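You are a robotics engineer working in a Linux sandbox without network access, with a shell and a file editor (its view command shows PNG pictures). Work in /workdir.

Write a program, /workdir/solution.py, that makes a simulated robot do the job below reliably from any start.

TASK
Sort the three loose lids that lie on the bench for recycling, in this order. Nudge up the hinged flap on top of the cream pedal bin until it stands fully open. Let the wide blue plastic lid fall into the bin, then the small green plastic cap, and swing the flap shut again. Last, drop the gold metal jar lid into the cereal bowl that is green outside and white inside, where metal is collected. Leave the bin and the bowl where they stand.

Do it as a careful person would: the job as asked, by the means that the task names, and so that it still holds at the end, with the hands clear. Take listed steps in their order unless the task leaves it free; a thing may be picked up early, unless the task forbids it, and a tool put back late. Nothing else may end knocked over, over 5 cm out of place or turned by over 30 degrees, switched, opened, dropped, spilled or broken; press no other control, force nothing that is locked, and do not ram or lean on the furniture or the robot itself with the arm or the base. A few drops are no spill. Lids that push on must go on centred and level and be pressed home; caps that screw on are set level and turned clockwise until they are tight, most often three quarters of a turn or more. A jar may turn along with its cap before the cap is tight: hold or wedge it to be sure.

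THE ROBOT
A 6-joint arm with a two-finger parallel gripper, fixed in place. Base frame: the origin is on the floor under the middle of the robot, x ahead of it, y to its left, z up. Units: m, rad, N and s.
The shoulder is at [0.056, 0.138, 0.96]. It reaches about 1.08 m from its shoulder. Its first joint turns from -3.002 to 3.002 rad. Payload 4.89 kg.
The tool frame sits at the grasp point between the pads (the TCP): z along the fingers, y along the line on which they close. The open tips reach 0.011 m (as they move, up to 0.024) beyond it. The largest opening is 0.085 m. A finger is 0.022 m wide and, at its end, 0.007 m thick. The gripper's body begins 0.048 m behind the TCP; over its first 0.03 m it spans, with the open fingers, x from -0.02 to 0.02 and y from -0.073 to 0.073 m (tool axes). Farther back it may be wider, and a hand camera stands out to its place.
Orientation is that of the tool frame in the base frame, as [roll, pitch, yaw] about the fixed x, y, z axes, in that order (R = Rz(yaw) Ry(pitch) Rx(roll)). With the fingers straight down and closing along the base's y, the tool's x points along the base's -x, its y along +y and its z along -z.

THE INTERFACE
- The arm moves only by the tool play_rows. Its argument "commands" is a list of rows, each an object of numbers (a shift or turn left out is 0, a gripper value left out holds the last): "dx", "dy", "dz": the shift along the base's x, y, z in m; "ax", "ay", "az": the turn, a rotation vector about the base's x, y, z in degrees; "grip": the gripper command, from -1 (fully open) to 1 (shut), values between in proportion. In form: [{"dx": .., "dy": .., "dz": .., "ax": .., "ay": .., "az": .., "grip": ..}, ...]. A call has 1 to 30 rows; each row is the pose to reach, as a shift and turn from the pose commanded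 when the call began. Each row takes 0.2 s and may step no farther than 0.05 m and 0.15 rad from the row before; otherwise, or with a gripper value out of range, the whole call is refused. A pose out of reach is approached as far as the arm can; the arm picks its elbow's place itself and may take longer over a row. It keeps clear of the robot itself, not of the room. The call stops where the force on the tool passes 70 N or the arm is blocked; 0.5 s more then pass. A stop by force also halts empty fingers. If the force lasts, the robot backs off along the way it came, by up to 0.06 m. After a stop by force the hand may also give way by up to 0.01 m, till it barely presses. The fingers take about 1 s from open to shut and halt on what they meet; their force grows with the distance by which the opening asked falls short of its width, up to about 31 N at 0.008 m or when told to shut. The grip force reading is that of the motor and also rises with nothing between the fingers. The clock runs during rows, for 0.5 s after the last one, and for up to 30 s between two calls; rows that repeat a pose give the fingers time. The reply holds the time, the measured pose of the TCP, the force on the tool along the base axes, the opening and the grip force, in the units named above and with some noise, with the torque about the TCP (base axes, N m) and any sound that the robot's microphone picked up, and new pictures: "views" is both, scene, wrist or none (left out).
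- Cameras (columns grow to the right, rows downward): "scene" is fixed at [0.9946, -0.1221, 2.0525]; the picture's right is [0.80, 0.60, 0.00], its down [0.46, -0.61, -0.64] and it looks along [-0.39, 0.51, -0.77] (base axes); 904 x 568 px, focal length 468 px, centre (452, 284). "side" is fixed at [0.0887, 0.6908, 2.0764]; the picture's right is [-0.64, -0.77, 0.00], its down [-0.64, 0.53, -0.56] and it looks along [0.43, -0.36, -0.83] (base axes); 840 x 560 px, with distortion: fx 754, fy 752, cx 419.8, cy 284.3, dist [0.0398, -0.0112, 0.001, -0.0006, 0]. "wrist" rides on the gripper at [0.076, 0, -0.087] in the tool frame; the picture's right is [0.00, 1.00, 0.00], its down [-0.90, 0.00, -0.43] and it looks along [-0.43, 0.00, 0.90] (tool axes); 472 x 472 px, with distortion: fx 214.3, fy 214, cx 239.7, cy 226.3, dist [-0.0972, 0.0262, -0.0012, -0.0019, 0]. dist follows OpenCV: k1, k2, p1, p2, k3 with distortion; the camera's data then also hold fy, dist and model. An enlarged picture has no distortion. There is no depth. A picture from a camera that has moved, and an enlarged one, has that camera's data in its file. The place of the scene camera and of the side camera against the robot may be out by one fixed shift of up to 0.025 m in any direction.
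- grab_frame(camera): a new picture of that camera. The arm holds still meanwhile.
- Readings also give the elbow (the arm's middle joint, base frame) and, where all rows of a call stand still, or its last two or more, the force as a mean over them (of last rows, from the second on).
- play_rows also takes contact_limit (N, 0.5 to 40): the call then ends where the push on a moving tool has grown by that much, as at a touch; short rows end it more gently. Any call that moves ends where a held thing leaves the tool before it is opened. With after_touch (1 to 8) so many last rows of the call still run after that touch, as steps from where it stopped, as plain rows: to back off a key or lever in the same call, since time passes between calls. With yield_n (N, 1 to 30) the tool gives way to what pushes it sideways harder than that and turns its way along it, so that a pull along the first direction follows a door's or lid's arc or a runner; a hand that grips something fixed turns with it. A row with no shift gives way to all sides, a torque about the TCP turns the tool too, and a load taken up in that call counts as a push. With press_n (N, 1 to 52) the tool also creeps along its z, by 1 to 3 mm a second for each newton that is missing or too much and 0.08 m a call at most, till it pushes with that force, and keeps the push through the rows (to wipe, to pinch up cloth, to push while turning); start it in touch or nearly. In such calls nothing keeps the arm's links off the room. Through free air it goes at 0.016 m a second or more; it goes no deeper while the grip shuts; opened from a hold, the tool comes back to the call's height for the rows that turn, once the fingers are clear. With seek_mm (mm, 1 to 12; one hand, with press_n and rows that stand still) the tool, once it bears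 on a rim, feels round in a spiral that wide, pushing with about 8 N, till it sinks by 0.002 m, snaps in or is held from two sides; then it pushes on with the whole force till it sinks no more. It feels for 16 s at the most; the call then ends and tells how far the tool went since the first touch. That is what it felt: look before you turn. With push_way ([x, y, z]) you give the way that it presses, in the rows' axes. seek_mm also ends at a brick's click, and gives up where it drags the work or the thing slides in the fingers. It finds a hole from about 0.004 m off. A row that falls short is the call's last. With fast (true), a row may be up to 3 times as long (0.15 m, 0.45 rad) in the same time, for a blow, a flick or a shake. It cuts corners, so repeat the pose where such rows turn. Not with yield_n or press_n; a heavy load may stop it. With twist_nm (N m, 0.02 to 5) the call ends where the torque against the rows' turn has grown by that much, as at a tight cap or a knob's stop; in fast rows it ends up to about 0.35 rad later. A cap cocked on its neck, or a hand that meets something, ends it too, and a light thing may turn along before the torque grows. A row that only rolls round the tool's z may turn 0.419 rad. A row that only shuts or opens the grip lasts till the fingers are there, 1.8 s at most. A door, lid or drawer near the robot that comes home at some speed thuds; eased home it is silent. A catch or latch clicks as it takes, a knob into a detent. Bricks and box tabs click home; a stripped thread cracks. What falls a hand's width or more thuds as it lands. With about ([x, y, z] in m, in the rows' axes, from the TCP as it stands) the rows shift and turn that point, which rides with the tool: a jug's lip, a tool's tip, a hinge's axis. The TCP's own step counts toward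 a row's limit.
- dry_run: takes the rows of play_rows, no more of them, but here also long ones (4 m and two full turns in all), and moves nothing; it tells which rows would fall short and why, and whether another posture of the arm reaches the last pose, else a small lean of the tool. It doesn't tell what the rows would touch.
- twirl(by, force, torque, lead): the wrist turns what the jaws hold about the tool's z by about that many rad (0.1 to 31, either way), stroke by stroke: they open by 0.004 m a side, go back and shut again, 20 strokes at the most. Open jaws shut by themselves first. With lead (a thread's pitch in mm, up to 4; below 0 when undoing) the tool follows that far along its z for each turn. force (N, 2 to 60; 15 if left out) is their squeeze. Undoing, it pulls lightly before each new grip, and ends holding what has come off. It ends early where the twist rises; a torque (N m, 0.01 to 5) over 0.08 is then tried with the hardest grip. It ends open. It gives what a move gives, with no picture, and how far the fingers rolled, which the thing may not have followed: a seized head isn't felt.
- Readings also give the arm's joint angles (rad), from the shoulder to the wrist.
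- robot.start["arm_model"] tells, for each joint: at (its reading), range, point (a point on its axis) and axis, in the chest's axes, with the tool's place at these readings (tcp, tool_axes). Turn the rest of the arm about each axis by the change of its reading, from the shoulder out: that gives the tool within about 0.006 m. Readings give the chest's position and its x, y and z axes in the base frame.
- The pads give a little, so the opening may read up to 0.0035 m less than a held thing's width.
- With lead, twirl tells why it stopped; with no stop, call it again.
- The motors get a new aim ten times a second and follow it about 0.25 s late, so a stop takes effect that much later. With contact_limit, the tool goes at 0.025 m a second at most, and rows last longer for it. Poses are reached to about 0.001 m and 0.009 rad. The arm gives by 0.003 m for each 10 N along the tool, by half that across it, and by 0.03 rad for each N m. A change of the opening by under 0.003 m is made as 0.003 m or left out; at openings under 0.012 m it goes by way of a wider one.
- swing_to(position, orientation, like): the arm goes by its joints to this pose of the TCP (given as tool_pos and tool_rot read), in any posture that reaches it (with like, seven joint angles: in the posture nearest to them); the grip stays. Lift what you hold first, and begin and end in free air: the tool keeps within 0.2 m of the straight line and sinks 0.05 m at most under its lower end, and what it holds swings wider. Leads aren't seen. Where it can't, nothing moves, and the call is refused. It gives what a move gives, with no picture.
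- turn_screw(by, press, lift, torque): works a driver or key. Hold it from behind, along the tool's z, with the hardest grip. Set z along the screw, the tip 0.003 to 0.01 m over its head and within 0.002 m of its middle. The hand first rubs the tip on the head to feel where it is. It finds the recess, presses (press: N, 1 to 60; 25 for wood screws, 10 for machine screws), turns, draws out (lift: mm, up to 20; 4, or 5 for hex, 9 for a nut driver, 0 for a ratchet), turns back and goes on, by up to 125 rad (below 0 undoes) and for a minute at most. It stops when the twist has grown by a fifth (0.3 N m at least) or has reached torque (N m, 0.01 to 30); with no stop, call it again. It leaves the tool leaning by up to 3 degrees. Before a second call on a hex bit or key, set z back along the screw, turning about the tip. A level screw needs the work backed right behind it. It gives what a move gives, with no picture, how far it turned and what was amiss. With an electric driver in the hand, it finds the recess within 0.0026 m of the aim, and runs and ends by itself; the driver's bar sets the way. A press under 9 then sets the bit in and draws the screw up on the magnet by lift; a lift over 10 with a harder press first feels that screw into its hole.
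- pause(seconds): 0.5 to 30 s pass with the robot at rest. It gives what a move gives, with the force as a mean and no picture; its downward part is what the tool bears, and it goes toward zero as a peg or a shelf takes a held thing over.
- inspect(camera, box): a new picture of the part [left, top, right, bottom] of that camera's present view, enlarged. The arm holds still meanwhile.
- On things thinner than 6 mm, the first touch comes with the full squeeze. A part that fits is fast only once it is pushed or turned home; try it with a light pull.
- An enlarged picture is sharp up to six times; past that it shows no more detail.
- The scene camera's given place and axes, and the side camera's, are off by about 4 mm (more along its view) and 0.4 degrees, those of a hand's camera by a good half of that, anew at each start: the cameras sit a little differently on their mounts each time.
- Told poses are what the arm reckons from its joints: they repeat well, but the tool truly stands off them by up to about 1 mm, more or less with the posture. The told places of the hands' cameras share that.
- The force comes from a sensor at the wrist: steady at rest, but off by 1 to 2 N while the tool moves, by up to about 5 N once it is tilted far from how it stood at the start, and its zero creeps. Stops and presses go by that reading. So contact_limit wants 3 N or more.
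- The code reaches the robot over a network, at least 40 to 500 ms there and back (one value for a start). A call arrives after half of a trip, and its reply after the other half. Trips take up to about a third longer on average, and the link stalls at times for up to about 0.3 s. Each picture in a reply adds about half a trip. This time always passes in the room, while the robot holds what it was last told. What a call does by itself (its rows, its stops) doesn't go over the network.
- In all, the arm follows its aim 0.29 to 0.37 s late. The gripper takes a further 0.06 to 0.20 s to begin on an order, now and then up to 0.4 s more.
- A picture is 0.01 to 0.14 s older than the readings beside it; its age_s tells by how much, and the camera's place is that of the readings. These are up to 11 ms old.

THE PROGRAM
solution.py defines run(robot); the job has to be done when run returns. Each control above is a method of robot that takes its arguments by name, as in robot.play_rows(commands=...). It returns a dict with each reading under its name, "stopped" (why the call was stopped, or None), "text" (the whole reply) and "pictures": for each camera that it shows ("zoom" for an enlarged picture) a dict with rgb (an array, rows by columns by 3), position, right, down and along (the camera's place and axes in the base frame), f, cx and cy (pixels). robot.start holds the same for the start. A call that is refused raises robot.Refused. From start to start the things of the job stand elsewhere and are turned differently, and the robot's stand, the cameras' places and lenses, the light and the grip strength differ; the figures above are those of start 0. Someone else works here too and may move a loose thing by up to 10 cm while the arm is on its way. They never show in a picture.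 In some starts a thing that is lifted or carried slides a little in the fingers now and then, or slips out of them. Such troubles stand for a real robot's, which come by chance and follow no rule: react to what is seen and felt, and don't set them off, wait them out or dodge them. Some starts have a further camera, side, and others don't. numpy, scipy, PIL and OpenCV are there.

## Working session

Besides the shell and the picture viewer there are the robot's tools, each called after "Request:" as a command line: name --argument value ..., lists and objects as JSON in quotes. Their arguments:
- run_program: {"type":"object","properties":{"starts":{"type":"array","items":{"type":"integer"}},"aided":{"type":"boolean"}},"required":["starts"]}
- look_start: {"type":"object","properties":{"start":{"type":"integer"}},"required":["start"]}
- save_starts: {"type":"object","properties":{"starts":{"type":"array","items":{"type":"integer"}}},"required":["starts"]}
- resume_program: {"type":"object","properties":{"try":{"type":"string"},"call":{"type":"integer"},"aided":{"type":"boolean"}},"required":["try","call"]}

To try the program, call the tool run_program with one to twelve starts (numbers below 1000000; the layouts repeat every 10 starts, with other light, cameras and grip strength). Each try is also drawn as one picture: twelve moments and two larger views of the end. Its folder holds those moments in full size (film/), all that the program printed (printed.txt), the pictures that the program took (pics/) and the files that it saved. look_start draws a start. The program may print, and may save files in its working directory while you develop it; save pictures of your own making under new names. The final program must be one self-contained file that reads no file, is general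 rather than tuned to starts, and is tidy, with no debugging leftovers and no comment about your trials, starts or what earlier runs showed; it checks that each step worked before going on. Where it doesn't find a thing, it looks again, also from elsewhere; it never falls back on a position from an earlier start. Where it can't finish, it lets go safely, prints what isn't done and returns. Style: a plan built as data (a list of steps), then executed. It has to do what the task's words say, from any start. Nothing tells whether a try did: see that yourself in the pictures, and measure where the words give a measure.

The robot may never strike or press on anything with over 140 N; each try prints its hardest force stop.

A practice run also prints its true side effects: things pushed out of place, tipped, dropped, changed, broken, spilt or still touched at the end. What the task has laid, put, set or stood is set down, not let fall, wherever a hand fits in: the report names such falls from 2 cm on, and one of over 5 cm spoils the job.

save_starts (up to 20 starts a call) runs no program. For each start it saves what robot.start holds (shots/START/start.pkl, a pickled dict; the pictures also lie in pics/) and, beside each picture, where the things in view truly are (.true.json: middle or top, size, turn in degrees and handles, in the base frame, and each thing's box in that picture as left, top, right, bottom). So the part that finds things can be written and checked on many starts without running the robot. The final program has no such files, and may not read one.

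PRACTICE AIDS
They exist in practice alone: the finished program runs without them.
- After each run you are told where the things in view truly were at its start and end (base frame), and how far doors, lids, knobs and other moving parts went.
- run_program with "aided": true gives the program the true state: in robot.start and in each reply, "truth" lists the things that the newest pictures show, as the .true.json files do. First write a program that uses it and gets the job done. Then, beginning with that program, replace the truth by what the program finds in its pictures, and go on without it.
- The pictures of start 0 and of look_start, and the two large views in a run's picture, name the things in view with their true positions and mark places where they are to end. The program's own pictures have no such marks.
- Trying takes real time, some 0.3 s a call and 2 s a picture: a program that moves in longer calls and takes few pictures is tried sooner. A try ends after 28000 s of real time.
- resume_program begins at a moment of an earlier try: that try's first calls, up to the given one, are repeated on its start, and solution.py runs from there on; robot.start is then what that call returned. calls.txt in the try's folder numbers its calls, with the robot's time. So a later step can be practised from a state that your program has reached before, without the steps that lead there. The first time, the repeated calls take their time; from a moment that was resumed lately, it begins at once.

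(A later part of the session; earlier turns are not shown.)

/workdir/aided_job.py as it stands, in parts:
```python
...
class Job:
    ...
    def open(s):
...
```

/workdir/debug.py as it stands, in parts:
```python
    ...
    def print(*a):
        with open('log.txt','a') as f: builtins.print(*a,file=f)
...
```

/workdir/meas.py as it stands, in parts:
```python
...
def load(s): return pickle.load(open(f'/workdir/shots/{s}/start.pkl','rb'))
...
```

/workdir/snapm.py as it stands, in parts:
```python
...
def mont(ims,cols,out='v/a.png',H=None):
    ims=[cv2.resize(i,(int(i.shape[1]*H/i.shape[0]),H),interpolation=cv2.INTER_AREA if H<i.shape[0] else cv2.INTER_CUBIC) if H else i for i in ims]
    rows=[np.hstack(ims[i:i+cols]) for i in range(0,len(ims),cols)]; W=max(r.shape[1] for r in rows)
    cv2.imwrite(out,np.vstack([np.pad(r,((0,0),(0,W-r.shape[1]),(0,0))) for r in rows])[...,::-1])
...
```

View /workdir/runs/028_start317/film.png

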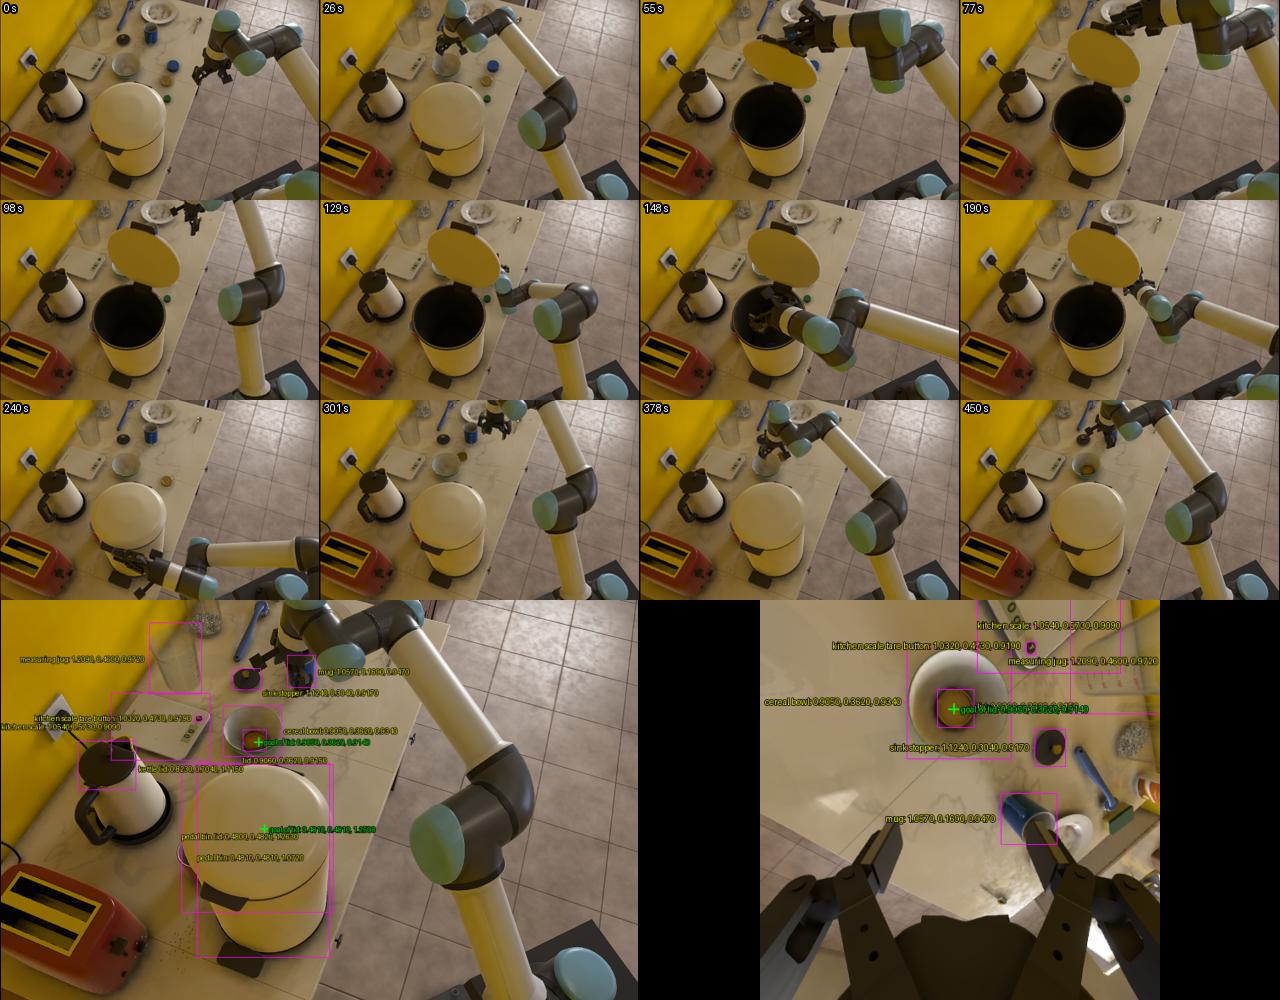

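```bash
cd /workdir && cat snapm.py; sed -n 135,240p runs/028_start317/calls.txt | cut -c1-220
```

```text
import sys,glob,pickle,cv2,numpy as np
def snaps(pat):
    fs=sorted(glob.glob(f'runs/007_start0/snap_*_{pat}.pkl')+glob.glob(f'runs/008_start*/snap_*_{pat}.pkl'))
    return [(f,pickle.load(open(f,'rb'))) for f in fs]
def mont(ims,cols,out='v/a.png',H=None):
    ims=[cv2.resize(i,(int(i.shape[1]*H/i.shape[0]),H),interpolation=cv2.INTER_AREA if H<i.shape[0] else cv2.INTER_CUBIC) if H else i for i in ims]
    rows=[np.hstack(ims[i:i+cols]) for i in range(0,len(ims),cols)]; W=max(r.shape[1] for r in rows)
    cv2.imwrite(out,np.vstack([np.pad(r,((0,0),(0,W-r.shape[1]),(0,0))) for r in rows])[...,::-1])
if __name__=='__main__':
    ims=[]
    for f,s in snaps(sys.argv[1]):
        im=np.ascontiguousarray(s['pic']['rgb']).copy(); cv2.putText(im,f.split('/')[1][-6:]+f.split('/')[2][4:-10],(4,14),0,.45,(255,0,255),1); ims.append(im)
    mont(ims,int(sys.argv[2]),sys.argv[4] if len(sys.argv)>4 else 'v/a.png',int(sys.argv[3]))
135 307.2 s play_rows
136 311.7 s play_rows
137 316.1 s play_rows
138 320.2 s play_rows
139 320.5 s grab_frame
140 322.0 s play_rows
141 324.6 s play_rows
142 325.9 s play_rows
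143 327.6 s play_rows
144 329.4 s play_rows
145 333.0 s play_rows
146 335.8 s pause
147 337.2 s play_rows
148 341.9 s play_rows
149 342.3 s grab_frame
150 344.9 s play_rows
151 345.2 s grab_frame
152 347.6 s play_rows
153 350.3 s play_rows
154 354.7 s play_rows
155 358.8 s play_rows
156 359.1 s grab_frame
157 360.5 s play_rows
158 363.2 s play_rows
159 364.5 s play_rows
160 366.3 s play_rows
161 368.0 s play_rows
162 371.6 s play_rows
163 374.4 s pause
164 375.7 s play_rows
165 378.3 s play_rows
166 378.6 s grab_frame
167 381.2 s play_rows
168 381.6 s grab_frame
169 384.1 s play_rows
170 389.1 s play_rows
171 393.4 s play_rows
172 397.6 s play_rows
173 397.9 s grab_frame
174 399.4 s play_rows
175 403.2 s play_rows
176 406.8 s play_rows
177 408.1 s play_rows
178 409.8 s play_rows
179 413.8 s play_rows
180 416.3 s play_rows
181 416.6 s grab_frame
182 422.2 s play_rows
183 422.6 s grab_frame
184 426.0 s pause
185 428.6 s play_rows
186 428.9 s grab_frame
187 433.5 s play_rows
188 437.3 s play_rows
189 438.8 s play_rows
190 441.8 s play_rows
191 443.4 s play_rows
192 444.9 s play_rows
193 445.3 s grab_frame
194 449.6 s play_rows
195 449.9 s grab_frame
```

```bash
cd /workdir && cat src/52_grasp.py src/60_job.py
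```

```text
# ---------------------------------------------------------------- the fingers at a lid

class Grasp(namedtuple("Grasp", "place width closing tilt play straight_down")):
    """Fingers that close on a lid's middle along a level line, about which they may be tilted.

    They open by play more than the lid's width, and come in straight down or along their own length.
    """

    BACK = 0.06  # the length of that last stretch
    RISE = 0.16  # and of the descent before it

    @property
    def opening(self):
        return min(self.width + self.play, FULL_OPENING)

    @property
    def rot(self):
        line = level(self.closing)
        return turn(line, self.tilt) @ tool_frame(-UP, np.cross(UP, line))

    @property
    def way_in(self):
        return -UP if self.straight_down else self.rot[:, 2]

    def pose(self, back=0.0, rise=0.0):
        rot = self.rot
        pads = self.place + UP * (FINGER_HALF_WIDTH * abs(rot[2, 0]) + rise) - self.way_in * back
        return pads - rot[:, 2] * (tip_reach(self.width) - 0.008), rot


def choose_grasp(planner, lid, sighting, view, lean, failed):
    """A grasp that keeps off the bin, the bowl and whatever else the view shows round the lid.

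    It should lean outward by about lean, give the hand camera a steep view and be unlike those that failed.
    """
    arm, room = planner.arm, planner.room
    clutter = 1 - view.tints["bare"]
    outline = sighting.place + 1.15 * (lid_outline(view, lid, sighting.place, sighting.axis) - sighting.place)
    cv2.fillConvexPoly(clutter, cv2.convexHull(view.project(outline).round().astype(np.int32)), 0)
    around = level(np.arange(8) * np.pi / 4)
    wanted = leaning(arm.outward(sighting.place), lean)[:, 2]
    failed = [old.rot for old in failed if flat_distance(old.place, sighting.place) < 0.02]
    stages = [(0, 0), (Grasp.BACK / 2, 0), (Grasp.BACK, 0), (Grasp.BACK, Grasp.RISE / 2), (Grasp.BACK, Grasp.RISE)]

    def dislike(grasp):
        rot = grasp.rot
        flatness = 1 + unit(rot @ (UP * 0.04 - HAND_CAMERA))[2]
        likeness = sum(np.exp(-np.linalg.norm(rot - old) / 0.8) for old in failed)
        return (1.5 * (np.linalg.norm(rot[:, 2] - wanted) + max(flatness - 0.35, 0) + likeness)
                + 30 * (0.02 - grasp.play) + 0.1 * (not grasp.straight_down))

    def risk(grasp):
        q = arm.joints(*map(np.array, zip(*(grasp.pose(*stage) for stage in stages))))
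        if arm.excess(q, spare=0.03).max() > 0 or np.abs(np.diff(q, axis=0)).max() > 0.7:
            return np.inf
        centres, radii = arm.balls(q, grasp.opening)
        body, gap = slice(Arm.FINGER_BALLS, None), room.gaps(centres, radii, -1.0).min()
        if (room.gaps(centres[:, body], radii[body], 0.0).min() < 0.003 or gap < -0.012
                or planner.gap(q[-1], grasp.opening) < Planner.LEAST_GAP):
            return np.inf
        centres, radii = centres[0, :Arm.HAND_BALLS], radii[:Arm.HAND_BALLS]
        lowness = np.exp(-np.maximum(centres[:, 2] - radii - room.bench, 0) / 0.04)
        girths = centres[:, None] + radii[:, None, None] * around
        beneath = girths * [1, 1, 0] + UP * room.bench
        in_the_way = np.minimum(view.at(girths, clutter), view.at(beneath, clutter)).mean(-1)
        return in_the_way @ lowness + 100 * max(0.012 - gap, 0) + abs(q[0, 5]) / 40

    if sighting.on_edge:
        lines = [((lid.height, lid.diameter)[i % 2], bearing(sighting.axis) + i * np.pi / 2) for i in range(4)]
    else:
        lines = [(lid.diameter, closing) for closing in np.radians(np.arange(0, 360, 12))]
    options = itertools.product(lines, range(-54, 55, 18), (0.02, 0.011), (True, False))
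    grasps = [Grasp(sighting.place, *line, *rest) for line, *rest in options]
    best, least = None, np.inf
    for cost, grasp in sorted(zip(map(dislike, grasps), grasps), key=lambda pair: pair[0]):
        if cost < least and (cost := cost + risk(grasp)) < least:
            best, least = grasp, cost
    if best is None:
        raise Trouble("the %s lies where the hand cannot take it" % lid.name)
    return best


# ---------------------------------------------------------------- the job

class Job:
    """The steps of the job. Each checks its result, raises Trouble if it is amiss, and can then be taken again."""

    def __init__(self, robot):
        self.arm, self.room = Arm(robot.start), Room()
        self.planner = Planner(self.arm, self.room)
        self.hand = Hand(robot, self.planner)
        self.scout = Scout(self.hand)
        self.grasp = None  # the latest
        self.failed_grasps = []
        self.gripped = None  # the lid that was last in the fingers
        self.doubts = []

    def rise(self):
        """Straight up from the starting pose, and the hand camera tipped toward the bench."""
        hand = self.hand
        tops = (hand.pos + UP * height for height in np.arange(0.2, 0, -0.02))
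        top = next((top for top in tops if self.arm.excess(self.arm.joints(top, hand.rot)) == 0), hand.pos)
        hand.move([(top, hand.rot)])
        hand.move([(top, leaning(self.arm.outward(top), 30))])

    def find_things(self):
        self.scout.find_bin()
        self.scout.find_bowl()

    # The flap

    def sight_tab(self):
        """Corrects the bin's height by its shut tab, or the flap's angle by its raised one."""
        room, view = self.room, self.scout.view()
        found, score = (spot_open_tab if room.flap else spot_shut_tab)(view, room.bin)
        if score < 0.2:
            raise Trouble("the flap's tab is not where it should be")
        if room.flap:
            room.flap = found
        else:
            room.bin = room.bin._replace(z=room.bin.z + 0.6 * found)

    @contextmanager
    def fork_on_tab(self, raising):
        """Slips the fingers round the tab, and off it again afterwards."""
        hand, room = self.hand, self.room
        fork = choose_fork(self.arm, room, raising)
        hand.set_opening(Fork.OPENING)
        hand.travel(fork.pose(room.flap, Fork.BACK))
        self.sight_tab()
        fork = fork._replace(bin=room.bin)
        hand.move([fork.pose(room.flap, Fork.BACK)], 0.01)
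        with hand.venture(Fork.BACK):
            hand.move([fork.pose(room.flap)], 0.004, contact_limit=4)
            yield fork

    def open_flap(self):
        hand, room = self.hand, self.room
        self.scout.find_bin()
        with self.fork_on_tab(raising=True) as fork:
            nearly = FLAP_OPEN - 1
            for start, end, step in ((0, 10, 0.008), (10, 85, 0.016), (85, nearly, 0.007)):
                if room.flap < end:
                    hand.move(fork.arc(max(start, room.flap), end), step)
            room.flap = FLAP_OPEN
            stop = self.feel_for_stop(fork, nearly)
            hand.move([fork.pose(stop - 2)], 0.005)
        self.sight_tab()
        if room.flap < FLAP_OPEN - 3:
            raise Trouble("the flap did not stay fully open")

    def feel_for_stop(self, fork, start):
        """Nudges the flap on by half a degree at a time, and returns the fork's angle when it pushes back."""
        free = self.hand.rest()
        for angle in np.arange(start + 0.5, FLAP_OPEN + 7, 0.5):
            self.hand.move([fork.pose(angle)])
            if (free - self.hand.rest()) @ turn(fork.bin.axis, angle) @ UP > 1.7:
                return angle
        raise Trouble("the flap's stop was not felt")

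    def shut_flap(self):
        room = self.room
        self.scout.find_bin()
        if room.flap:
            with self.fork_on_tab(raising=False) as fork:
                for start, end, step in ((room.flap, 65, 0.008), (65, 9, 0.016), (9, 0, 0.003)):
                    self.hand.move(fork.arc(start, end), step)
                room.flap = 0.0
            self.sight_tab()

    # The lids

    def pick(self, lid, lean, sighting, view):
        """Comes down to the lid, looks again from close by, and takes it if it still lies as it did."""
        hand = self.hand
        try:
            for _ in range(3):
                self.grasp = grasp = choose_grasp(self.planner, lid, sighting, view, lean, self.failed_grasps)
                above = grasp.pose(Grasp.BACK, Grasp.RISE)
                hand.set_opening(grasp.opening)
                hand.travel(above)
                with hand.venture(0.0 if grasp.straight_down else Grasp.BACK, above[0][2]):
                    hand.move([grasp.pose(Grasp.BACK)], 0.005, contact_limit=6)
                    closer = max(self.scout.sightings(lid, self.scout.view()), key=lambda s: s.score, default=None)
                    if closer is None or closer.score < 0.25:
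                        raise Trouble("the %s is no longer in front of the hand" % lid.name)
                    if closer.agrees(sighting):
                        self.close_on(lid, grasp._replace(place=closer.place), closer.on_edge)
                        break
                    sighting = closer
            if not hand.load:
                raise Trouble("the %s did not come up with the hand" % lid.name)
        except Trouble:
            if self.grasp:
                self.failed_grasps.append(self.grasp)
            raise

    def close_on(self, lid, grasp, on_edge):
        """Feels for the ground beside a flat lid, lifts the tips by as much as they swing forward, and grips."""
        hand = self.hand
        hand.move([grasp.pose(Grasp.BACK)], 0.01)
        if not (hand.follow([grasp.pose(0.007)], 0.004, contact_limit=5)
                and hand.follow([grasp.pose(0 if on_edge else -0.028)], 0.002, contact_limit=5)):
            swing = (tip_reach(grasp.width) - tip_reach(grasp.opening)) * grasp.rot[:, 2] @ grasp.way_in
            hand.move([(hand.pos - grasp.way_in * (swing + 0.003), hand.rot)], 0.005)
        hand.set_opening(grasp.width - 0.014)
        if abs(hand.opening - grasp.width) > 0.005:
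            missed = hand.opening
            hand.set_opening(grasp.opening)
            raise Trouble("the fingers closed to %.3f m, not on the %s" % (missed, lid.name))
        hand.load, hand.last_held_at, self.gripped = lid.diameter / 2, hand.pos, lid

    def into_bin(self, lid):
        hand, room = self.hand, self.room
        if not hand.load:
            hand.set_opening(FULL_OPENING)
            fell_at_bin = self.gripped is lid and flat_distance(hand.last_held_at, room.bin) < BIN_RADIUS + 0.02
            if fell_at_bin and self.scout.sees_in_bin(lid):
                return
            try:
                self.pick(lid, 54, *self.scout.find_lid(lid))
            except Missing:
                if not fell_at_bin:
                    raise
                self.doubts.append("the %s fell over the bin, and is seen neither in it nor on the bench" % lid.name)
                return
        mouth = room.bin.foot + room.bin.front * 0.02 + UP * BIN_HEIGHT
        view = self.scout.view_from((mouth + UP * height, rot)
                                    for rot in hand.attitudes(mouth) for height in (0.06, 0.08, 0.1))
        if view is None or mouth_darkness(view, room.bin.foot) < 0.6:
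            self.scout.find_bin()
            raise Trouble("the bin's mouth is not under the hand")
        hand.set_opening(FULL_OPENING)
        landed = hand.heard("thud")
        hand.rest(1.0)
        if not (landed or hand.heard("thud")):
            raise Trouble("the %s was not heard to land" % lid.name)

    def into_bowl(self, lid):
        hand, room = self.hand, self.room
        if not hand.load:
            hand.set_opening(FULL_OPENING)
            self.scout.find_bowl()
            sighting, view = self.scout.find_lid(lid)
            if room.in_bowl(sighting.place):
                return
            self.pick(lid, 25, sighting, view)
        opening = min(hand.opening + 0.012, FULL_OPENING)
        for rot, height in itertools.product(hand.attitudes(room.bowl), (0.04, 0.05, 0.06, 0.07, 0.085)):
            above, inside = (room.bowl + UP * 0.2, rot), (room.bowl + UP * height, rot)
            if self.planner.usable(above, opening) and self.planner.usable(inside, opening, least=0.005, floor=0):
                break
        else:
            raise Trouble("the hand cannot reach into the bowl")
        hand.travel(above)
        bowl, = spot_bowl(self.scout.view())
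        if bowl.score < 0.27 or flat_distance(bowl.place, room.bowl) > 0.015:
            self.scout.find_bowl()
            raise Trouble("the bowl was not under the hand")
        self.set_down(inside, opening)
        hand.set_opening(FULL_OPENING)
        self.scout.last_seen[lid] = room.bowl
        self.scout.find_bowl()
        if not room.in_bowl(self.scout.find_lid(lid)[0].place):
            raise Trouble("the %s is not in the bowl" % lid.name)

    def set_down(self, pose, opening):
        """Lowers what is held to the pose, or until it touches, lets go and comes back up."""
        hand = self.hand
        with hand.venture(0.0, hand.pos[2]):
            hand.follow([pose], 0.005, contact_limit=5)
            hand.set_opening(opening)

    def let_go(self):
        """Puts a lid that is still held back where it was taken from."""
        if self.hand.load:
            grasp = self.grasp
            self.hand.travel(grasp.pose(0, Grasp.BACK + Grasp.RISE))
            self.set_down(grasp.pose(0, -0.01), grasp.opening)


Step = namedtuple("Step", "words action things", defaults=[()])
PLAN = [
    Step("raise the hand", Job.rise),
    Step("find the bin and the bowl", Job.find_things),
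    Step("open the flap fully", Job.open_flap),
    Step("let the blue lid fall into the bin", Job.into_bin, [BLUE_LID]),
    Step("let the green cap fall into the bin", Job.into_bin, [GREEN_CAP]),
    Step("shut the flap", Job.shut_flap),
    Step("drop the gold lid into the bowl", Job.into_bowl, [GOLD_LID]),
]
LET_GO = Step("let go safely", Job.let_go)
TRIES = 6


def run(robot):
    job = Job(robot)

    def succeeds(step):
        for _ in range(TRIES):
            try:
                step.action(job, *step.things)
                return True
            except (Trouble, robot.Refused) as trouble:
                print("Trying to %s: %s." % (step.words, trouble))
                job.hand.rest(2.0)
        return False

    not_done = list(PLAN)
    while not_done and succeeds(not_done[0]):
        not_done.pop(0)
    if not_done:
        succeeds(LET_GO)
        print("Not done: %s." % "; ".join(step.words for step in not_done))
    if job.doubts:
        print("Not confirmed: %s." % "; ".join(job.doubts))
    if not (not_done or job.doubts):
        print("All steps are done.")
```

```bash
cd /workdir && python -c "
import cv2,numpy as np
from snapm import mont
ims=[]
for n in [162,164,170,181,183,189,200,202,207,216,219,222]:
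    im=cv2.imread(f'runs/028_start317/pics/{n:03d}_wrist.png')[...,::-1].copy(); cv2.putText(im,str(n),(4,20),0,.7,(255,0,255),2); ims.append(im)
mont(ims,4)
"; python - <<'E'
import json
for n in [147,159,162,164,170,181,183,189,200,202,207,216,219,222,230,232]:
    j=json.load(open(f'/workdir/runs/028_start317/pics/{n:03d}_wrist.json'))
    print(n,j.get('position'),j.get('along'))
E
sed -n 105,135p runs/028_start317/calls.txt
```

```text
147 [0.663, 0.1862, 1.0425] [0.6799, 0.0771, -0.7293]
159 [0.7358, 0.315, 1.1943] [0.6275, 0.1684, -0.7601]
162 [0.764, 0.1999, 1.2593] [0.3046, -0.3055, -0.9021]
164 [0.8265, 0.2345, 1.2279] [0.8174, 0.1036, -0.5667]
170 [0.9517, 0.2225, 1.0871] [0.0754, 0.166, -0.9832]
181 [0.7363, 0.3171, 1.1947] [0.6252, 0.1624, -0.7634]
183 [0.8233, 0.2326, 1.2287] [0.8175, 0.1053, -0.5662]
189 [0.9015, 0.1105, 0.9982] [0.3603, 0.7999, -0.48]
200 [0.7358, 0.3168, 1.1941] [0.6316, 0.1632, -0.7579]
202 [0.8238, 0.2325, 1.2284] [0.8137, 0.1075, -0.5712]
207 [0.916, 0.1851, 1.071] [0.2852, 0.3776, -0.8809]
216 [0.8945, 0.3388, 1.215] [0.2137, 0.4244, -0.8799]
219 [0.7357, 0.3168, 1.1947] [0.6238, 0.1607, -0.7649]
222 [0.8061, 0.3346, 1.1531] [0.7204, 0.1886, -0.6675]
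230 [0.7355, 0.3162, 1.1943] [0.6275, 0.1655, -0.7609]
232 [0.8356, 0.3423, 1.244] [0.2652, -0.3674, -0.8915]
105 242.0 s grab_frame
106 244.0 s play_rows
107 248.0 s play_rows
108 251.6 s play_rows
109 251.9 s grab_frame
110 252.8 s grab_frame
111 253.4 s grab_frame
112 253.9 s grab_frame
113 258.4 s play_rows
114 258.7 s grab_frame
115 260.8 s play_rows
116 264.6 s play_rows
117 268.7 s play_rows
118 272.9 s play_rows
119 273.2 s grab_frame
120 274.7 s play_rows
121 278.4 s play_rows
122 281.3 s play_rows
123 282.6 s play_rows
124 284.4 s play_rows
125 288.1 s play_rows
126 289.3 s play_rows
127 292.1 s pause
128 293.9 s play_rows
129 296.7 s play_rows
130 297.0 s grab_frame
131 301.2 s play_rows
132 301.6 s grab_frame
133 304.6 s play_rows
134 304.9 s grab_frame
135 307.2 s play_rows
```

View /workdir/v/a.png

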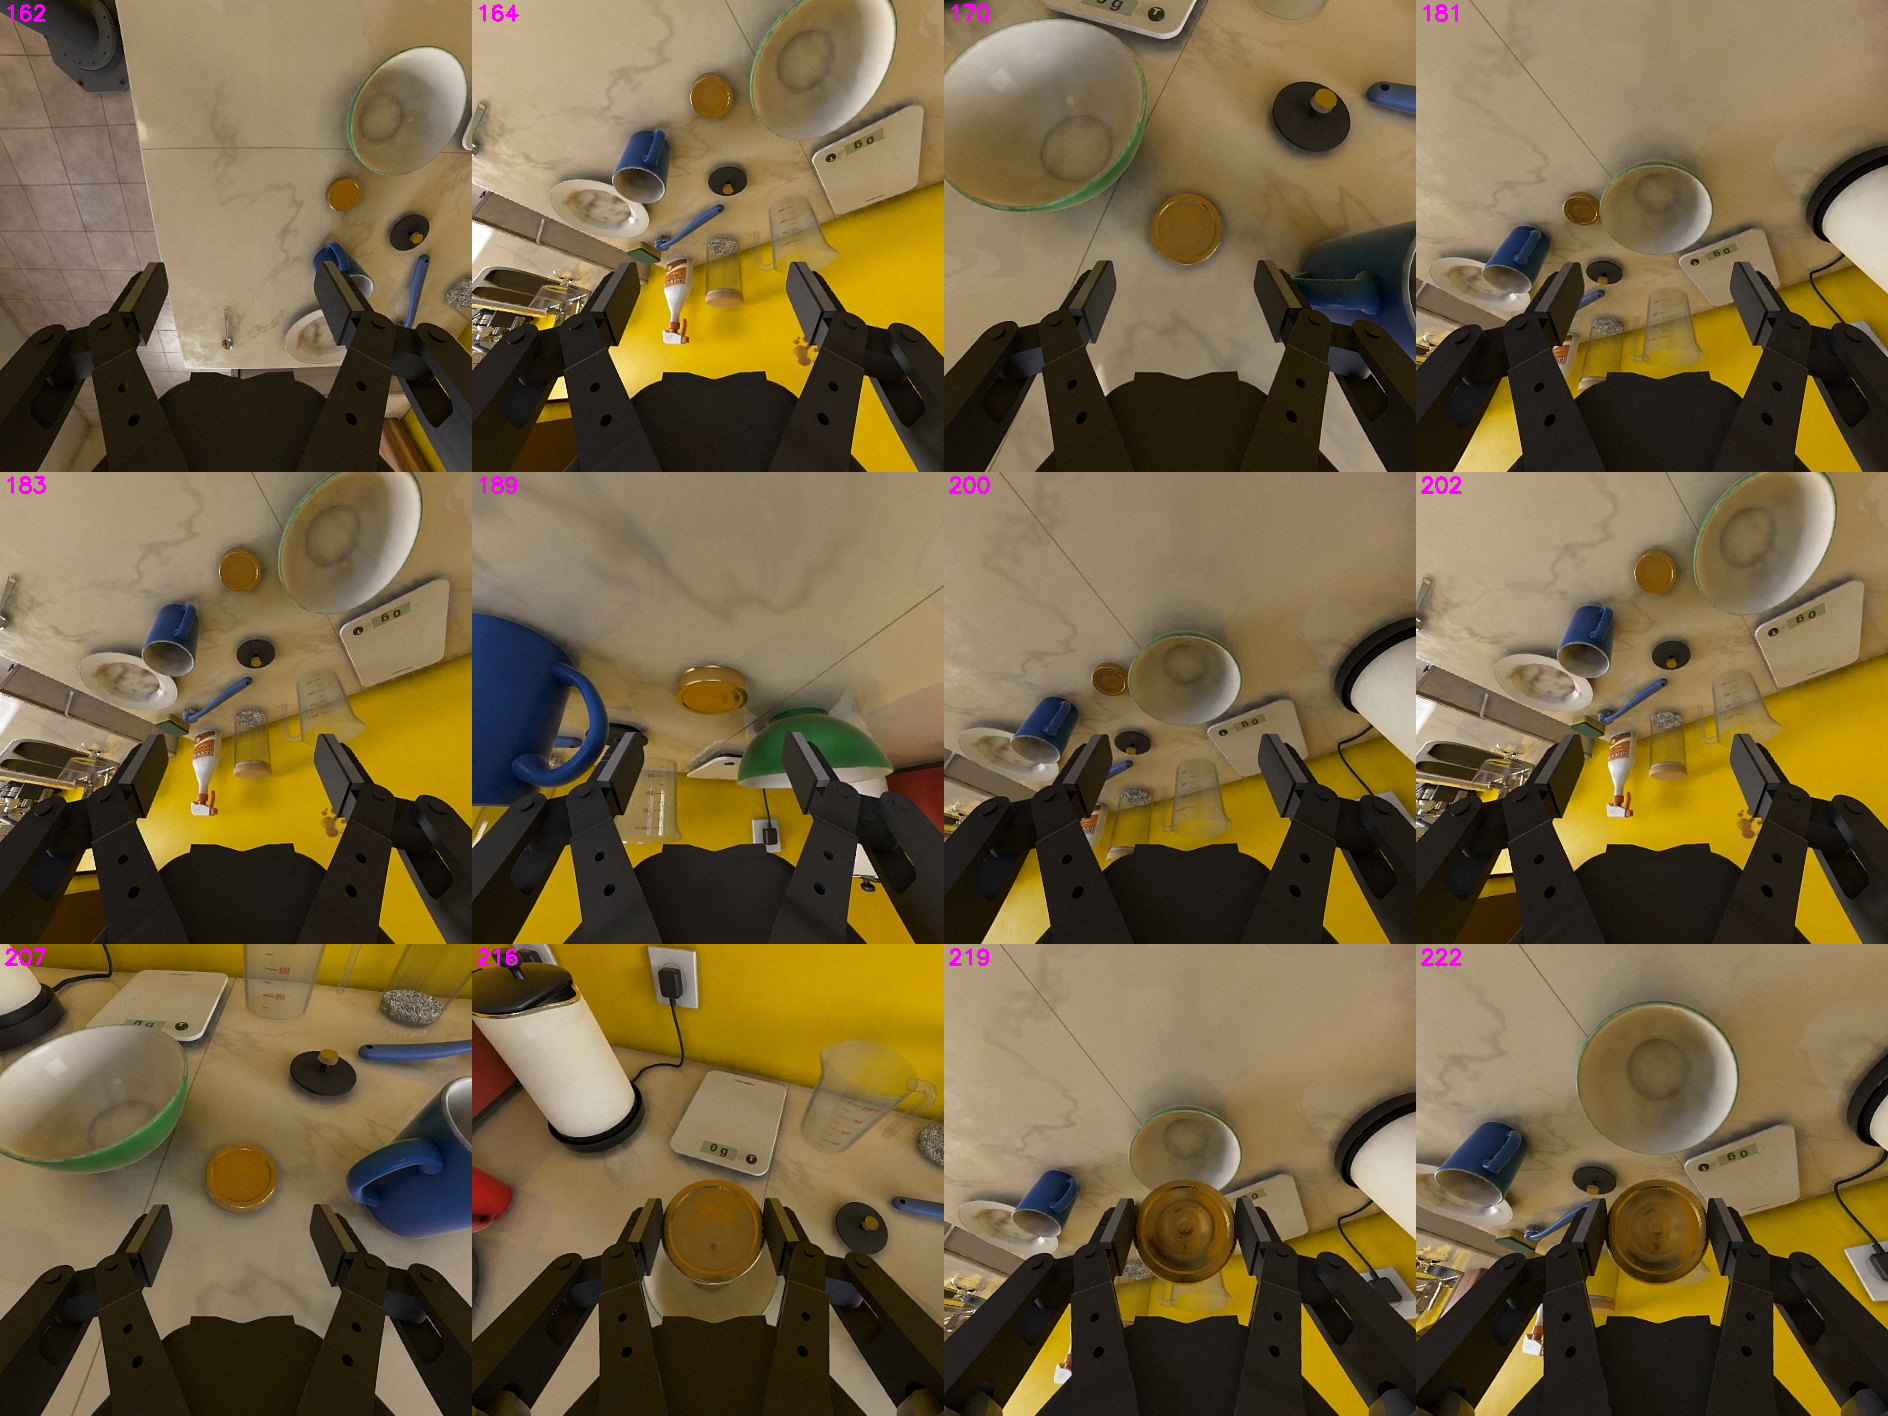

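```bash
cd /workdir && cat src/00_head.py src/10_geometry.py src/20_room.py
```

```text
"""Sorts three lids: two into the pedal bin, whose flap is opened and shut by its tab, and one into the bowl.

Things are found by fitting their known shapes to the pictures: roughly with the fixed cameras, then closely with
the hand camera just before each use. PLAN, at the end, lists the steps; each one checks its result.
"""

import itertools
import math
from collections import defaultdict, namedtuple
from contextlib import contextmanager
from functools import cached_property

import cv2
import numpy as np
from scipy.ndimage import median_filter
from scipy.spatial.transform import Rotation, Slerp

UP = np.array([0.0, 0.0, 1.0])
FULL_OPENING, FINGER_HALF_WIDTH = 0.085, 0.011
HAND_CAMERA = np.array([0.076, 0.0, -0.087])
BENCH_HEIGHTS = np.arange(0.72, 1.01, 0.06)

# Shapes of the things, in m and degrees; heights count from the bench top.
BIN_RADIUS, BIN_HEIGHT, BIN_FLOOR, FOOT_HEIGHT, BAND_HEIGHT = 0.123, 0.3465, 0.035, 0.025, 0.0095
DOME_RING, DOME_ROUNDING = 0.09, 0.0325
HINGE_BACK, HINGE_HEIGHT, FLAP_OPEN = 0.126, 0.349, 94.0
Plate = namedtuple("Plate", "reach half_width height")
TAB, PEDAL = Plate(0.144, 0.039, 0.354), Plate(0.173, 0.046, 0.03)
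BOWL_RADIUS, BOWL_HEIGHT, BOWL_FLOOR = 0.074, 0.068, 0.008
BOWL_WALL = ((0.073, 0.066), (0.069, 0.052), (0.063, 0.038), (0.054, 0.025), (0.042, 0.013))  # (radius, height)
Lid = namedtuple("Lid", "name colour diameter height sure_score")
BLUE_LID = Lid("blue lid", "blue", 0.066, 0.026, 0.42)
GREEN_CAP = Lid("green cap", "green", 0.037, 0.018, 0.42)
GOLD_LID = Lid("gold lid", "gold", 0.061, 0.014, 0.33)


class Trouble(Exception):
    """A step did not go as planned; it may be tried again."""


class Missing(Trouble):
    """A thing was looked for everywhere and not seen."""


# ---------------------------------------------------------------- geometry

def unit(v):
    v = np.asarray(v, float)
    return v / np.linalg.norm(v, axis=-1, keepdims=True)


def dot(a, b):
    return np.sum(a * b, axis=-1)


def level(angle):
    """Level unit vectors that point along the given bearings."""
    angle = np.asarray(angle, float)
    return np.stack([np.cos(angle), np.sin(angle), np.zeros_like(angle)], -1)


def bearing(v):
    return math.atan2(v[1], v[0])


def flat_distance(a, b):
    return float(np.hypot(a[0] - b[0], a[1] - b[1]))


def turn(axis, degrees):
    return Rotation.from_rotvec(np.multiply.outer(degrees, unit(axis)), degrees=True).as_matrix()


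def tool_frame(z, x):
    """Tool axes as columns, with the fingers along z and the hand camera toward x."""
    z = unit(z)
    x = unit(x - z * dot(x, z)[..., None])
    return np.stack([x, np.cross(z, x), z], -1)


def leaning(outward, lean, roll=0.0):
    """Fingers down, leant outward and rolled from having the camera on the robot's side."""
    z = -UP * math.cos(math.radians(lean)) + outward * math.sin(math.radians(lean))
    return turn(z, roll) @ tool_frame(z, -outward - UP)


def to_cylinder(points, centre, axis, radius, half_length):
    """Signed distance of points from a solid cylinder."""
    offset = points - centre
    along = offset @ axis
    radial = np.sqrt(np.maximum(dot(offset, offset) - along ** 2, 0)) - radius
    axial = np.abs(along) - half_length
    outside = np.hypot(np.maximum(radial, 0), np.maximum(axial, 0))
    return outside + np.minimum(np.maximum(radial, axial), 0)


def tip_reach(opening):
    """How far the finger tips stand beyond the TCP; they swing forward as they shut."""
    return math.sqrt(0.057 ** 2 - (opening / 2 - 0.005) ** 2) - 0.0322


class Arm:
    """Closed-form kinematics for the posture that the arm starts in, and its bulk as balls."""

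    # Joint ranges that stay off the robot's own body and away from singular postures.
    LOW = np.array([-1.6, -0.72, 0.30, 0.0, 0.25, -3.0])
    HIGH = np.array([1.5, 1.60, 2.65, 4.6, 2.62, 3.0])
    # Turned to the left, the elbow cannot lean far back, for the robot's mast: (first joints, least second joints).
    MAST = ((0.3, 0.5, 0.65, 0.9, 1.5), (-0.72, -0.42, -0.30, -0.24, -0.19))
    FINGER_BALLS, HAND_BALLS = 8, 16

    def __init__(self, start):
        model, chest = start["arm_model"], np.array(start["chest position"])
        point, axis = np.array(model["point"]) + chest, np.array(model["axis"])
        tcp = np.array(model["tcp"]) + chest

        def in_plane(v):
            return np.linalg.norm(v - axis[1] * (v @ axis[1]))

        self.base = point[0]
        self.hand = (tcp - point[5]) @ axis[6]
        wrist = tcp - axis[6] * self.hand
        self.upper, self.fore = in_plane(point[3] - point[1]), in_plane(point[4] - point[3])
        self.neck, self.offset = in_plane(wrist - point[4]), (wrist - self.base) @ axis[1]

    def outward(self, point):
        """The level direction in which the arm stretches to reach the point."""
        span = max(flat_distance(point, self.base), 2 * self.offset)
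        return level(bearing(point - self.base) - math.asin(self.offset / span))

    def joints(self, pos, rot):
        """Joint angles for TCP poses; one out of reach gets a straight elbow."""
        z, x = rot[..., 2], rot[..., 0]
        wrist = pos - z * self.hand - self.base
        span = np.maximum(np.hypot(wrist[..., 0], wrist[..., 1]), self.offset)
        pan = np.arctan2(wrist[..., 1], wrist[..., 0]) - np.arcsin(self.offset / span)
        out, left = level(pan), level(pan + np.pi / 2)
        neck = unit(np.cross(left, z) + 1e-9)
        end = wrist + neck * self.neck
        far, high = dot(end, out), end[..., 2]
        cosine = (far ** 2 + high ** 2 - self.upper ** 2 - self.fore ** 2) / (2 * self.upper * self.fore)
        elbow = np.arccos(np.clip(cosine, -1, 1))
        lift = np.arctan2(far, high) - np.arctan2(self.fore * np.sin(elbow), self.upper + self.fore * np.cos(elbow))
        pitch = lift + elbow + np.arctan2(-neck[..., 2], -dot(neck, out))
        yaw = np.arccos(np.clip(dot(z, left), -1, 1))
        roll = np.arctan2(dot(np.cross(neck, x), z), dot(neck, x))
        return np.stack([pan, lift, elbow, pitch, yaw, roll], -1)

    def chain(self, q):
        """The arm's sideways axis, elbow, forearm end and wrist, and the TCP's place and axes."""
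        out, left = level(q[..., 0]), level(q[..., 0] + np.pi / 2)
        lift, elbow, pitch, yaw, roll = (q[..., i, None] for i in range(1, 6))
        bend = self.base + self.upper * (out * np.sin(lift) + UP * np.cos(lift))
        end = bend + self.fore * (out * np.sin(lift + elbow) + UP * np.cos(lift + elbow))
        neck = -out * np.cos(pitch - lift - elbow) - UP * np.sin(pitch - lift - elbow)
        wrist = end + left * self.offset - neck * self.neck
        z = left * np.cos(yaw) + np.cross(neck, left) * np.sin(yaw)
        x = neck * np.cos(roll) + np.cross(z, neck) * np.sin(roll)
        return left, bend, end, wrist, wrist + z * self.hand, np.stack([x, np.cross(z, x), z], -1)

    def pose(self, q):
        return self.chain(q)[-2:]

    def excess(self, q, spare=0.0):
        """By how much the joints leave their usable ranges, narrowed by spare."""
        at_mast = np.maximum(np.interp(q[..., 0], *self.MAST) + spare - q[..., 1], 0)
        return at_mast + np.sum(np.maximum(self.LOW + spare - q, 0) + np.maximum(q + spare - self.HIGH, 0), -1)

    def balls(self, q, opening):
        """Centres and radii of balls that cover the fingers, the hand and the links, in that order."""
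        left, bend, end, wrist, pos, rot = self.chain(q)
        tip, half = tip_reach(opening), opening / 2
        finger = [(half + 0.003, tip - 0.009, 0.011), (half + 0.005, tip - 0.028, 0.013),
                  (half + 0.014, tip - 0.050, 0.019), (0.030 + half / 2, -0.072, 0.024)]
        hand = np.array([(0, side * y, z, r) for y, z, r in finger for side in (-1, 1)] + [
            (0, 0, -0.085, 0.036), (0, 0, -0.120, 0.044), (0, 0, -0.160, 0.044), (0, 0, -0.200, 0.046),
            (0, 0, -0.260, 0.054), (0.083, 0, -0.101, 0.025), (0.056, 0, -0.116, 0.014), (-0.050, 0, -0.115, 0.030)])
        side = left * self.offset
        links = [(wrist, 0.05), ((wrist + end + side) / 2, 0.046), (end + side, 0.056), (end + side / 2, 0.046),
                 (end - side / 6, 0.056), (bend + side * 1.1, 0.078), (bend + side * 0.3, 0.07),
                 (bend * 0.75 + self.base * 0.25 + side, 0.06)]
        links += [(bend + (end - bend) * t, 0.055) for t in (0.15, 0.32, 0.49, 0.66, 0.83)]
        centres = np.concatenate([pos[..., None, :] + hand[:, :3] @ np.swapaxes(rot, -1, -2),
                                  np.stack([centre for centre, _ in links], -2)], -2)
        return centres, np.concatenate([hand[:, 3], [radius for _, radius in links]])


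# ---------------------------------------------------------------- the room and ways through it

class Bin(namedtuple("Bin", "x y z yaw")):
    """The pedal bin: the middle of its foot, and the bearing of its tab."""

    @property
    def foot(self):
        return np.array(self[:3])

    @property
    def front(self):
        return level(self.yaw)

    @property
    def axis(self):
        return np.cross(self.front, UP)

    def on_flap(self, front, side, height, angle=0.0):
        """Where a point of the shut flap gets to when the flap is opened by angle."""
        hinge = self.foot - self.front * HINGE_BACK + UP * HINGE_HEIGHT
        shut = np.multiply.outer(front, self.front) + np.multiply.outer(side, self.axis) + np.multiply.outer(height, UP)
        return hinge + (self.foot + shut - hinge) @ turn(self.axis, angle).T


class Room:
    """What is known about where things stand, and how far the arm is from them."""

    CLUTTER_HEIGHT = 0.11

    def __init__(self):
        self.bench = BENCH_HEIGHTS[0]  # until the bin is found
        self.bin = None
        self.flap = 0.0
        self.bowl = None

    def in_bowl(self, point):
        return self.bowl is not None and flat_distance(point, self.bowl) < 0.045

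    def ground(self, point):
        return self.bench + BOWL_FLOOR * self.in_bowl(point)

    def to_bin(self, points, flap=None):
        b, angle = self.bin, self.flap if flap is None else flap
        normal = turn(b.axis, angle) @ UP
        return np.minimum.reduce([
            to_cylinder(points, b.foot + UP * BIN_HEIGHT / 2, UP, BIN_RADIUS, BIN_HEIGHT / 2),
            to_cylinder(points, b.on_flap(0, 0, 0.354, angle), normal, BIN_RADIUS, 0.009),
            to_cylinder(points, b.on_flap(0, 0, 0.370, angle), normal, 0.105, 0.012),
            to_cylinder(points, b.on_flap(0.13, 0, TAB.height, angle), b.axis, 0.014, TAB.half_width),
            to_cylinder(points, b.foot + b.front * 0.13 + UP * 0.025, UP, 0.06, 0.025)])

    def to_bowl(self, points):
        offset = points - self.bowl
        radial = np.hypot(offset[..., 0], offset[..., 1])
        return np.minimum.reduce([np.hypot(radial - r, offset[..., 2] - h) for r, h in BOWL_WALL]) - 0.003

    def gaps(self, centres, radii, floor, flap=None):
        """Each ball's distance from the bin, the bowl and a level that lies floor above the bench."""
        distance = centres[..., 2] - self.bench - floor
        if self.bin is not None:
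            distance = np.minimum(distance, self.to_bin(centres, flap))
        if self.bowl is not None:
            distance = np.minimum(distance, self.to_bowl(centres))
        return distance - radii


class Planner:
    """Finds joint paths that keep the arm clear of the room."""

    WANTED_GAP, LEAST_GAP = 0.04, 0.02
    EFFORT = np.array([1.0, 1.0, 0.7, 0.4, 0.4, 0.15])

    def __init__(self, arm, room):
        self.arm, self.room = arm, room
        self.random = np.random.default_rng(0)

    def gap(self, q, opening, floor=Room.CLUTTER_HEIGHT, load=0.0):
        """The arm's least distance from the room; load is the radius of what it holds."""
        centres, radii = self.arm.balls(q, opening)
        gap = self.room.gaps(centres, radii, floor).min(-1)
        if load:
            held = centres[..., :2, :].mean(-2)
            gap = np.minimum(gap, self.room.gaps(held, load, floor - load))
        return gap

    def usable(self, pose, opening, least=0.025, floor=Room.CLUTTER_HEIGHT, load=0.0):
        q = self.arm.joints(*pose)
        return self.arm.excess(q) == 0 and self.gap(q, opening, floor, load) >= least

    def first_usable(self, poses, opening, load=0.0):
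        return next((pose for pose in poses if self.usable(pose, opening, load=load)), None)

    @staticmethod
    def curve(points, count):
        """Samples of the Bezier curves with the given control points."""
        order = points.shape[-2] - 1
        t = np.linspace(0, 1, count)[:, None]
        weights = np.hstack([math.comb(order, i) * t ** i * (1 - t) ** (order - i) for i in range(order + 1)])
        return weights @ points

    def bend(self, ends, lift, freedom, to_joints, cost):
        """Joints along a curve between the ends, whose inner control points are lifted, then moved to cost least."""
        best = np.linspace(*ends, 5)
        best[1:4] += lift
        for spread in np.geomspace(0.5, 0.03, 16):
            tries = np.repeat(best[None], 60, 0)
            tries[1:, 1:4] += self.random.normal(0, spread, (59, 3, 6)) * freedom
            ranked = tries[np.argsort(cost(to_joints(self.curve(tries, 32))))]
            finalists = np.array([ranked[0], ranked[:3].mean(0), ranked[:8].mean(0)])
            best = finalists[np.argmin(cost(to_joints(self.curve(finalists, 32))))]
        return to_joints(self.curve(best, 160))

    def route(self, start, goal, opening, load=0.0):
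        """A smooth joint path between two poses.

        A load is lifted before it is carried across, and kept over the line between them and as level as it starts.
        """
        arm = self.arm
        ends = np.array([arm.joints(*start), arm.joints(*goal)])
        end_gap = self.gap(ends, opening, load=load).min() - 0.002
        line = (goal[0] - start[0])[:2]

        def cost(q):
            gap = self.gap(q, opening, load=load)
            tight, too_tight = np.maximum(self.WANTED_GAP - gap, 0), np.maximum(self.LEAST_GAP + 0.006 - gap, 0)
            toll = 900 * tight ** 2 + 300 * too_tight + 60 * arm.excess(q)
            if load:
                pos, rot = arm.pose(q)
                over = (pos - start[0])[..., :2]
                risen = np.clip((pos[..., 2] - goal[0][2]) / 0.05 + 1, 0, 1)
                aside = over - np.clip(over @ line / max(line @ line, 1e-6), 0, risen)[..., None] * line
                toll += 100 * dot(aside, aside) + 3 * (1 - rot[..., 2, :] @ start[1][2])
            steps = np.linalg.norm(np.diff(q, axis=-2) * self.EFFORT, axis=-1)
            return np.sqrt(31 * dot(steps, steps)) + 15 * dot(steps, toll[..., 1:] + toll[..., :-1])

        def from_space(points):
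            turns = Rotation.from_rotvec(points[..., 3:].reshape(-1, 3)).as_matrix()
            return arm.joints(points[..., :3], turns.reshape(points.shape[:-1] + (3, 3)) @ start[1])

        def ways():
            if load:
                twist = Rotation.from_matrix(goal[1] @ start[1].T).as_rotvec()
                poses, freedom = np.block([[start[0], np.zeros(3)], [goal[0], twist]]), [0.2, 0.2, 0.4, 0, 0, 1]
                for lift in (0.35, 0.0):
                    yield self.bend(poses, [0, 0, lift, 0, 0, 0], freedom, from_space, cost), self.LEAST_GAP
            else:
                yield np.linspace(*ends, 160), self.WANTED_GAP
            to_upright = (np.array([0, -0.2, 1.2, 2.6, 0, 0]) - ends.mean(0)) * [0, 1, 1, 1, 0, 0]
            for share in (0.0, 0.6, 1.0):
                yield self.bend(ends, share * to_upright, 1.0, np.asarray, cost), self.LEAST_GAP

        for q, least in ways():
            if (self.gap(q, opening, load=load).min() >= min(least, end_gap) and np.abs(np.diff(q, axis=0)).max() < 0.2
                    and arm.excess(q).max() <= arm.excess(ends).max() + 0.01):
                return q
        raise Trouble("no clear way for the arm")
```

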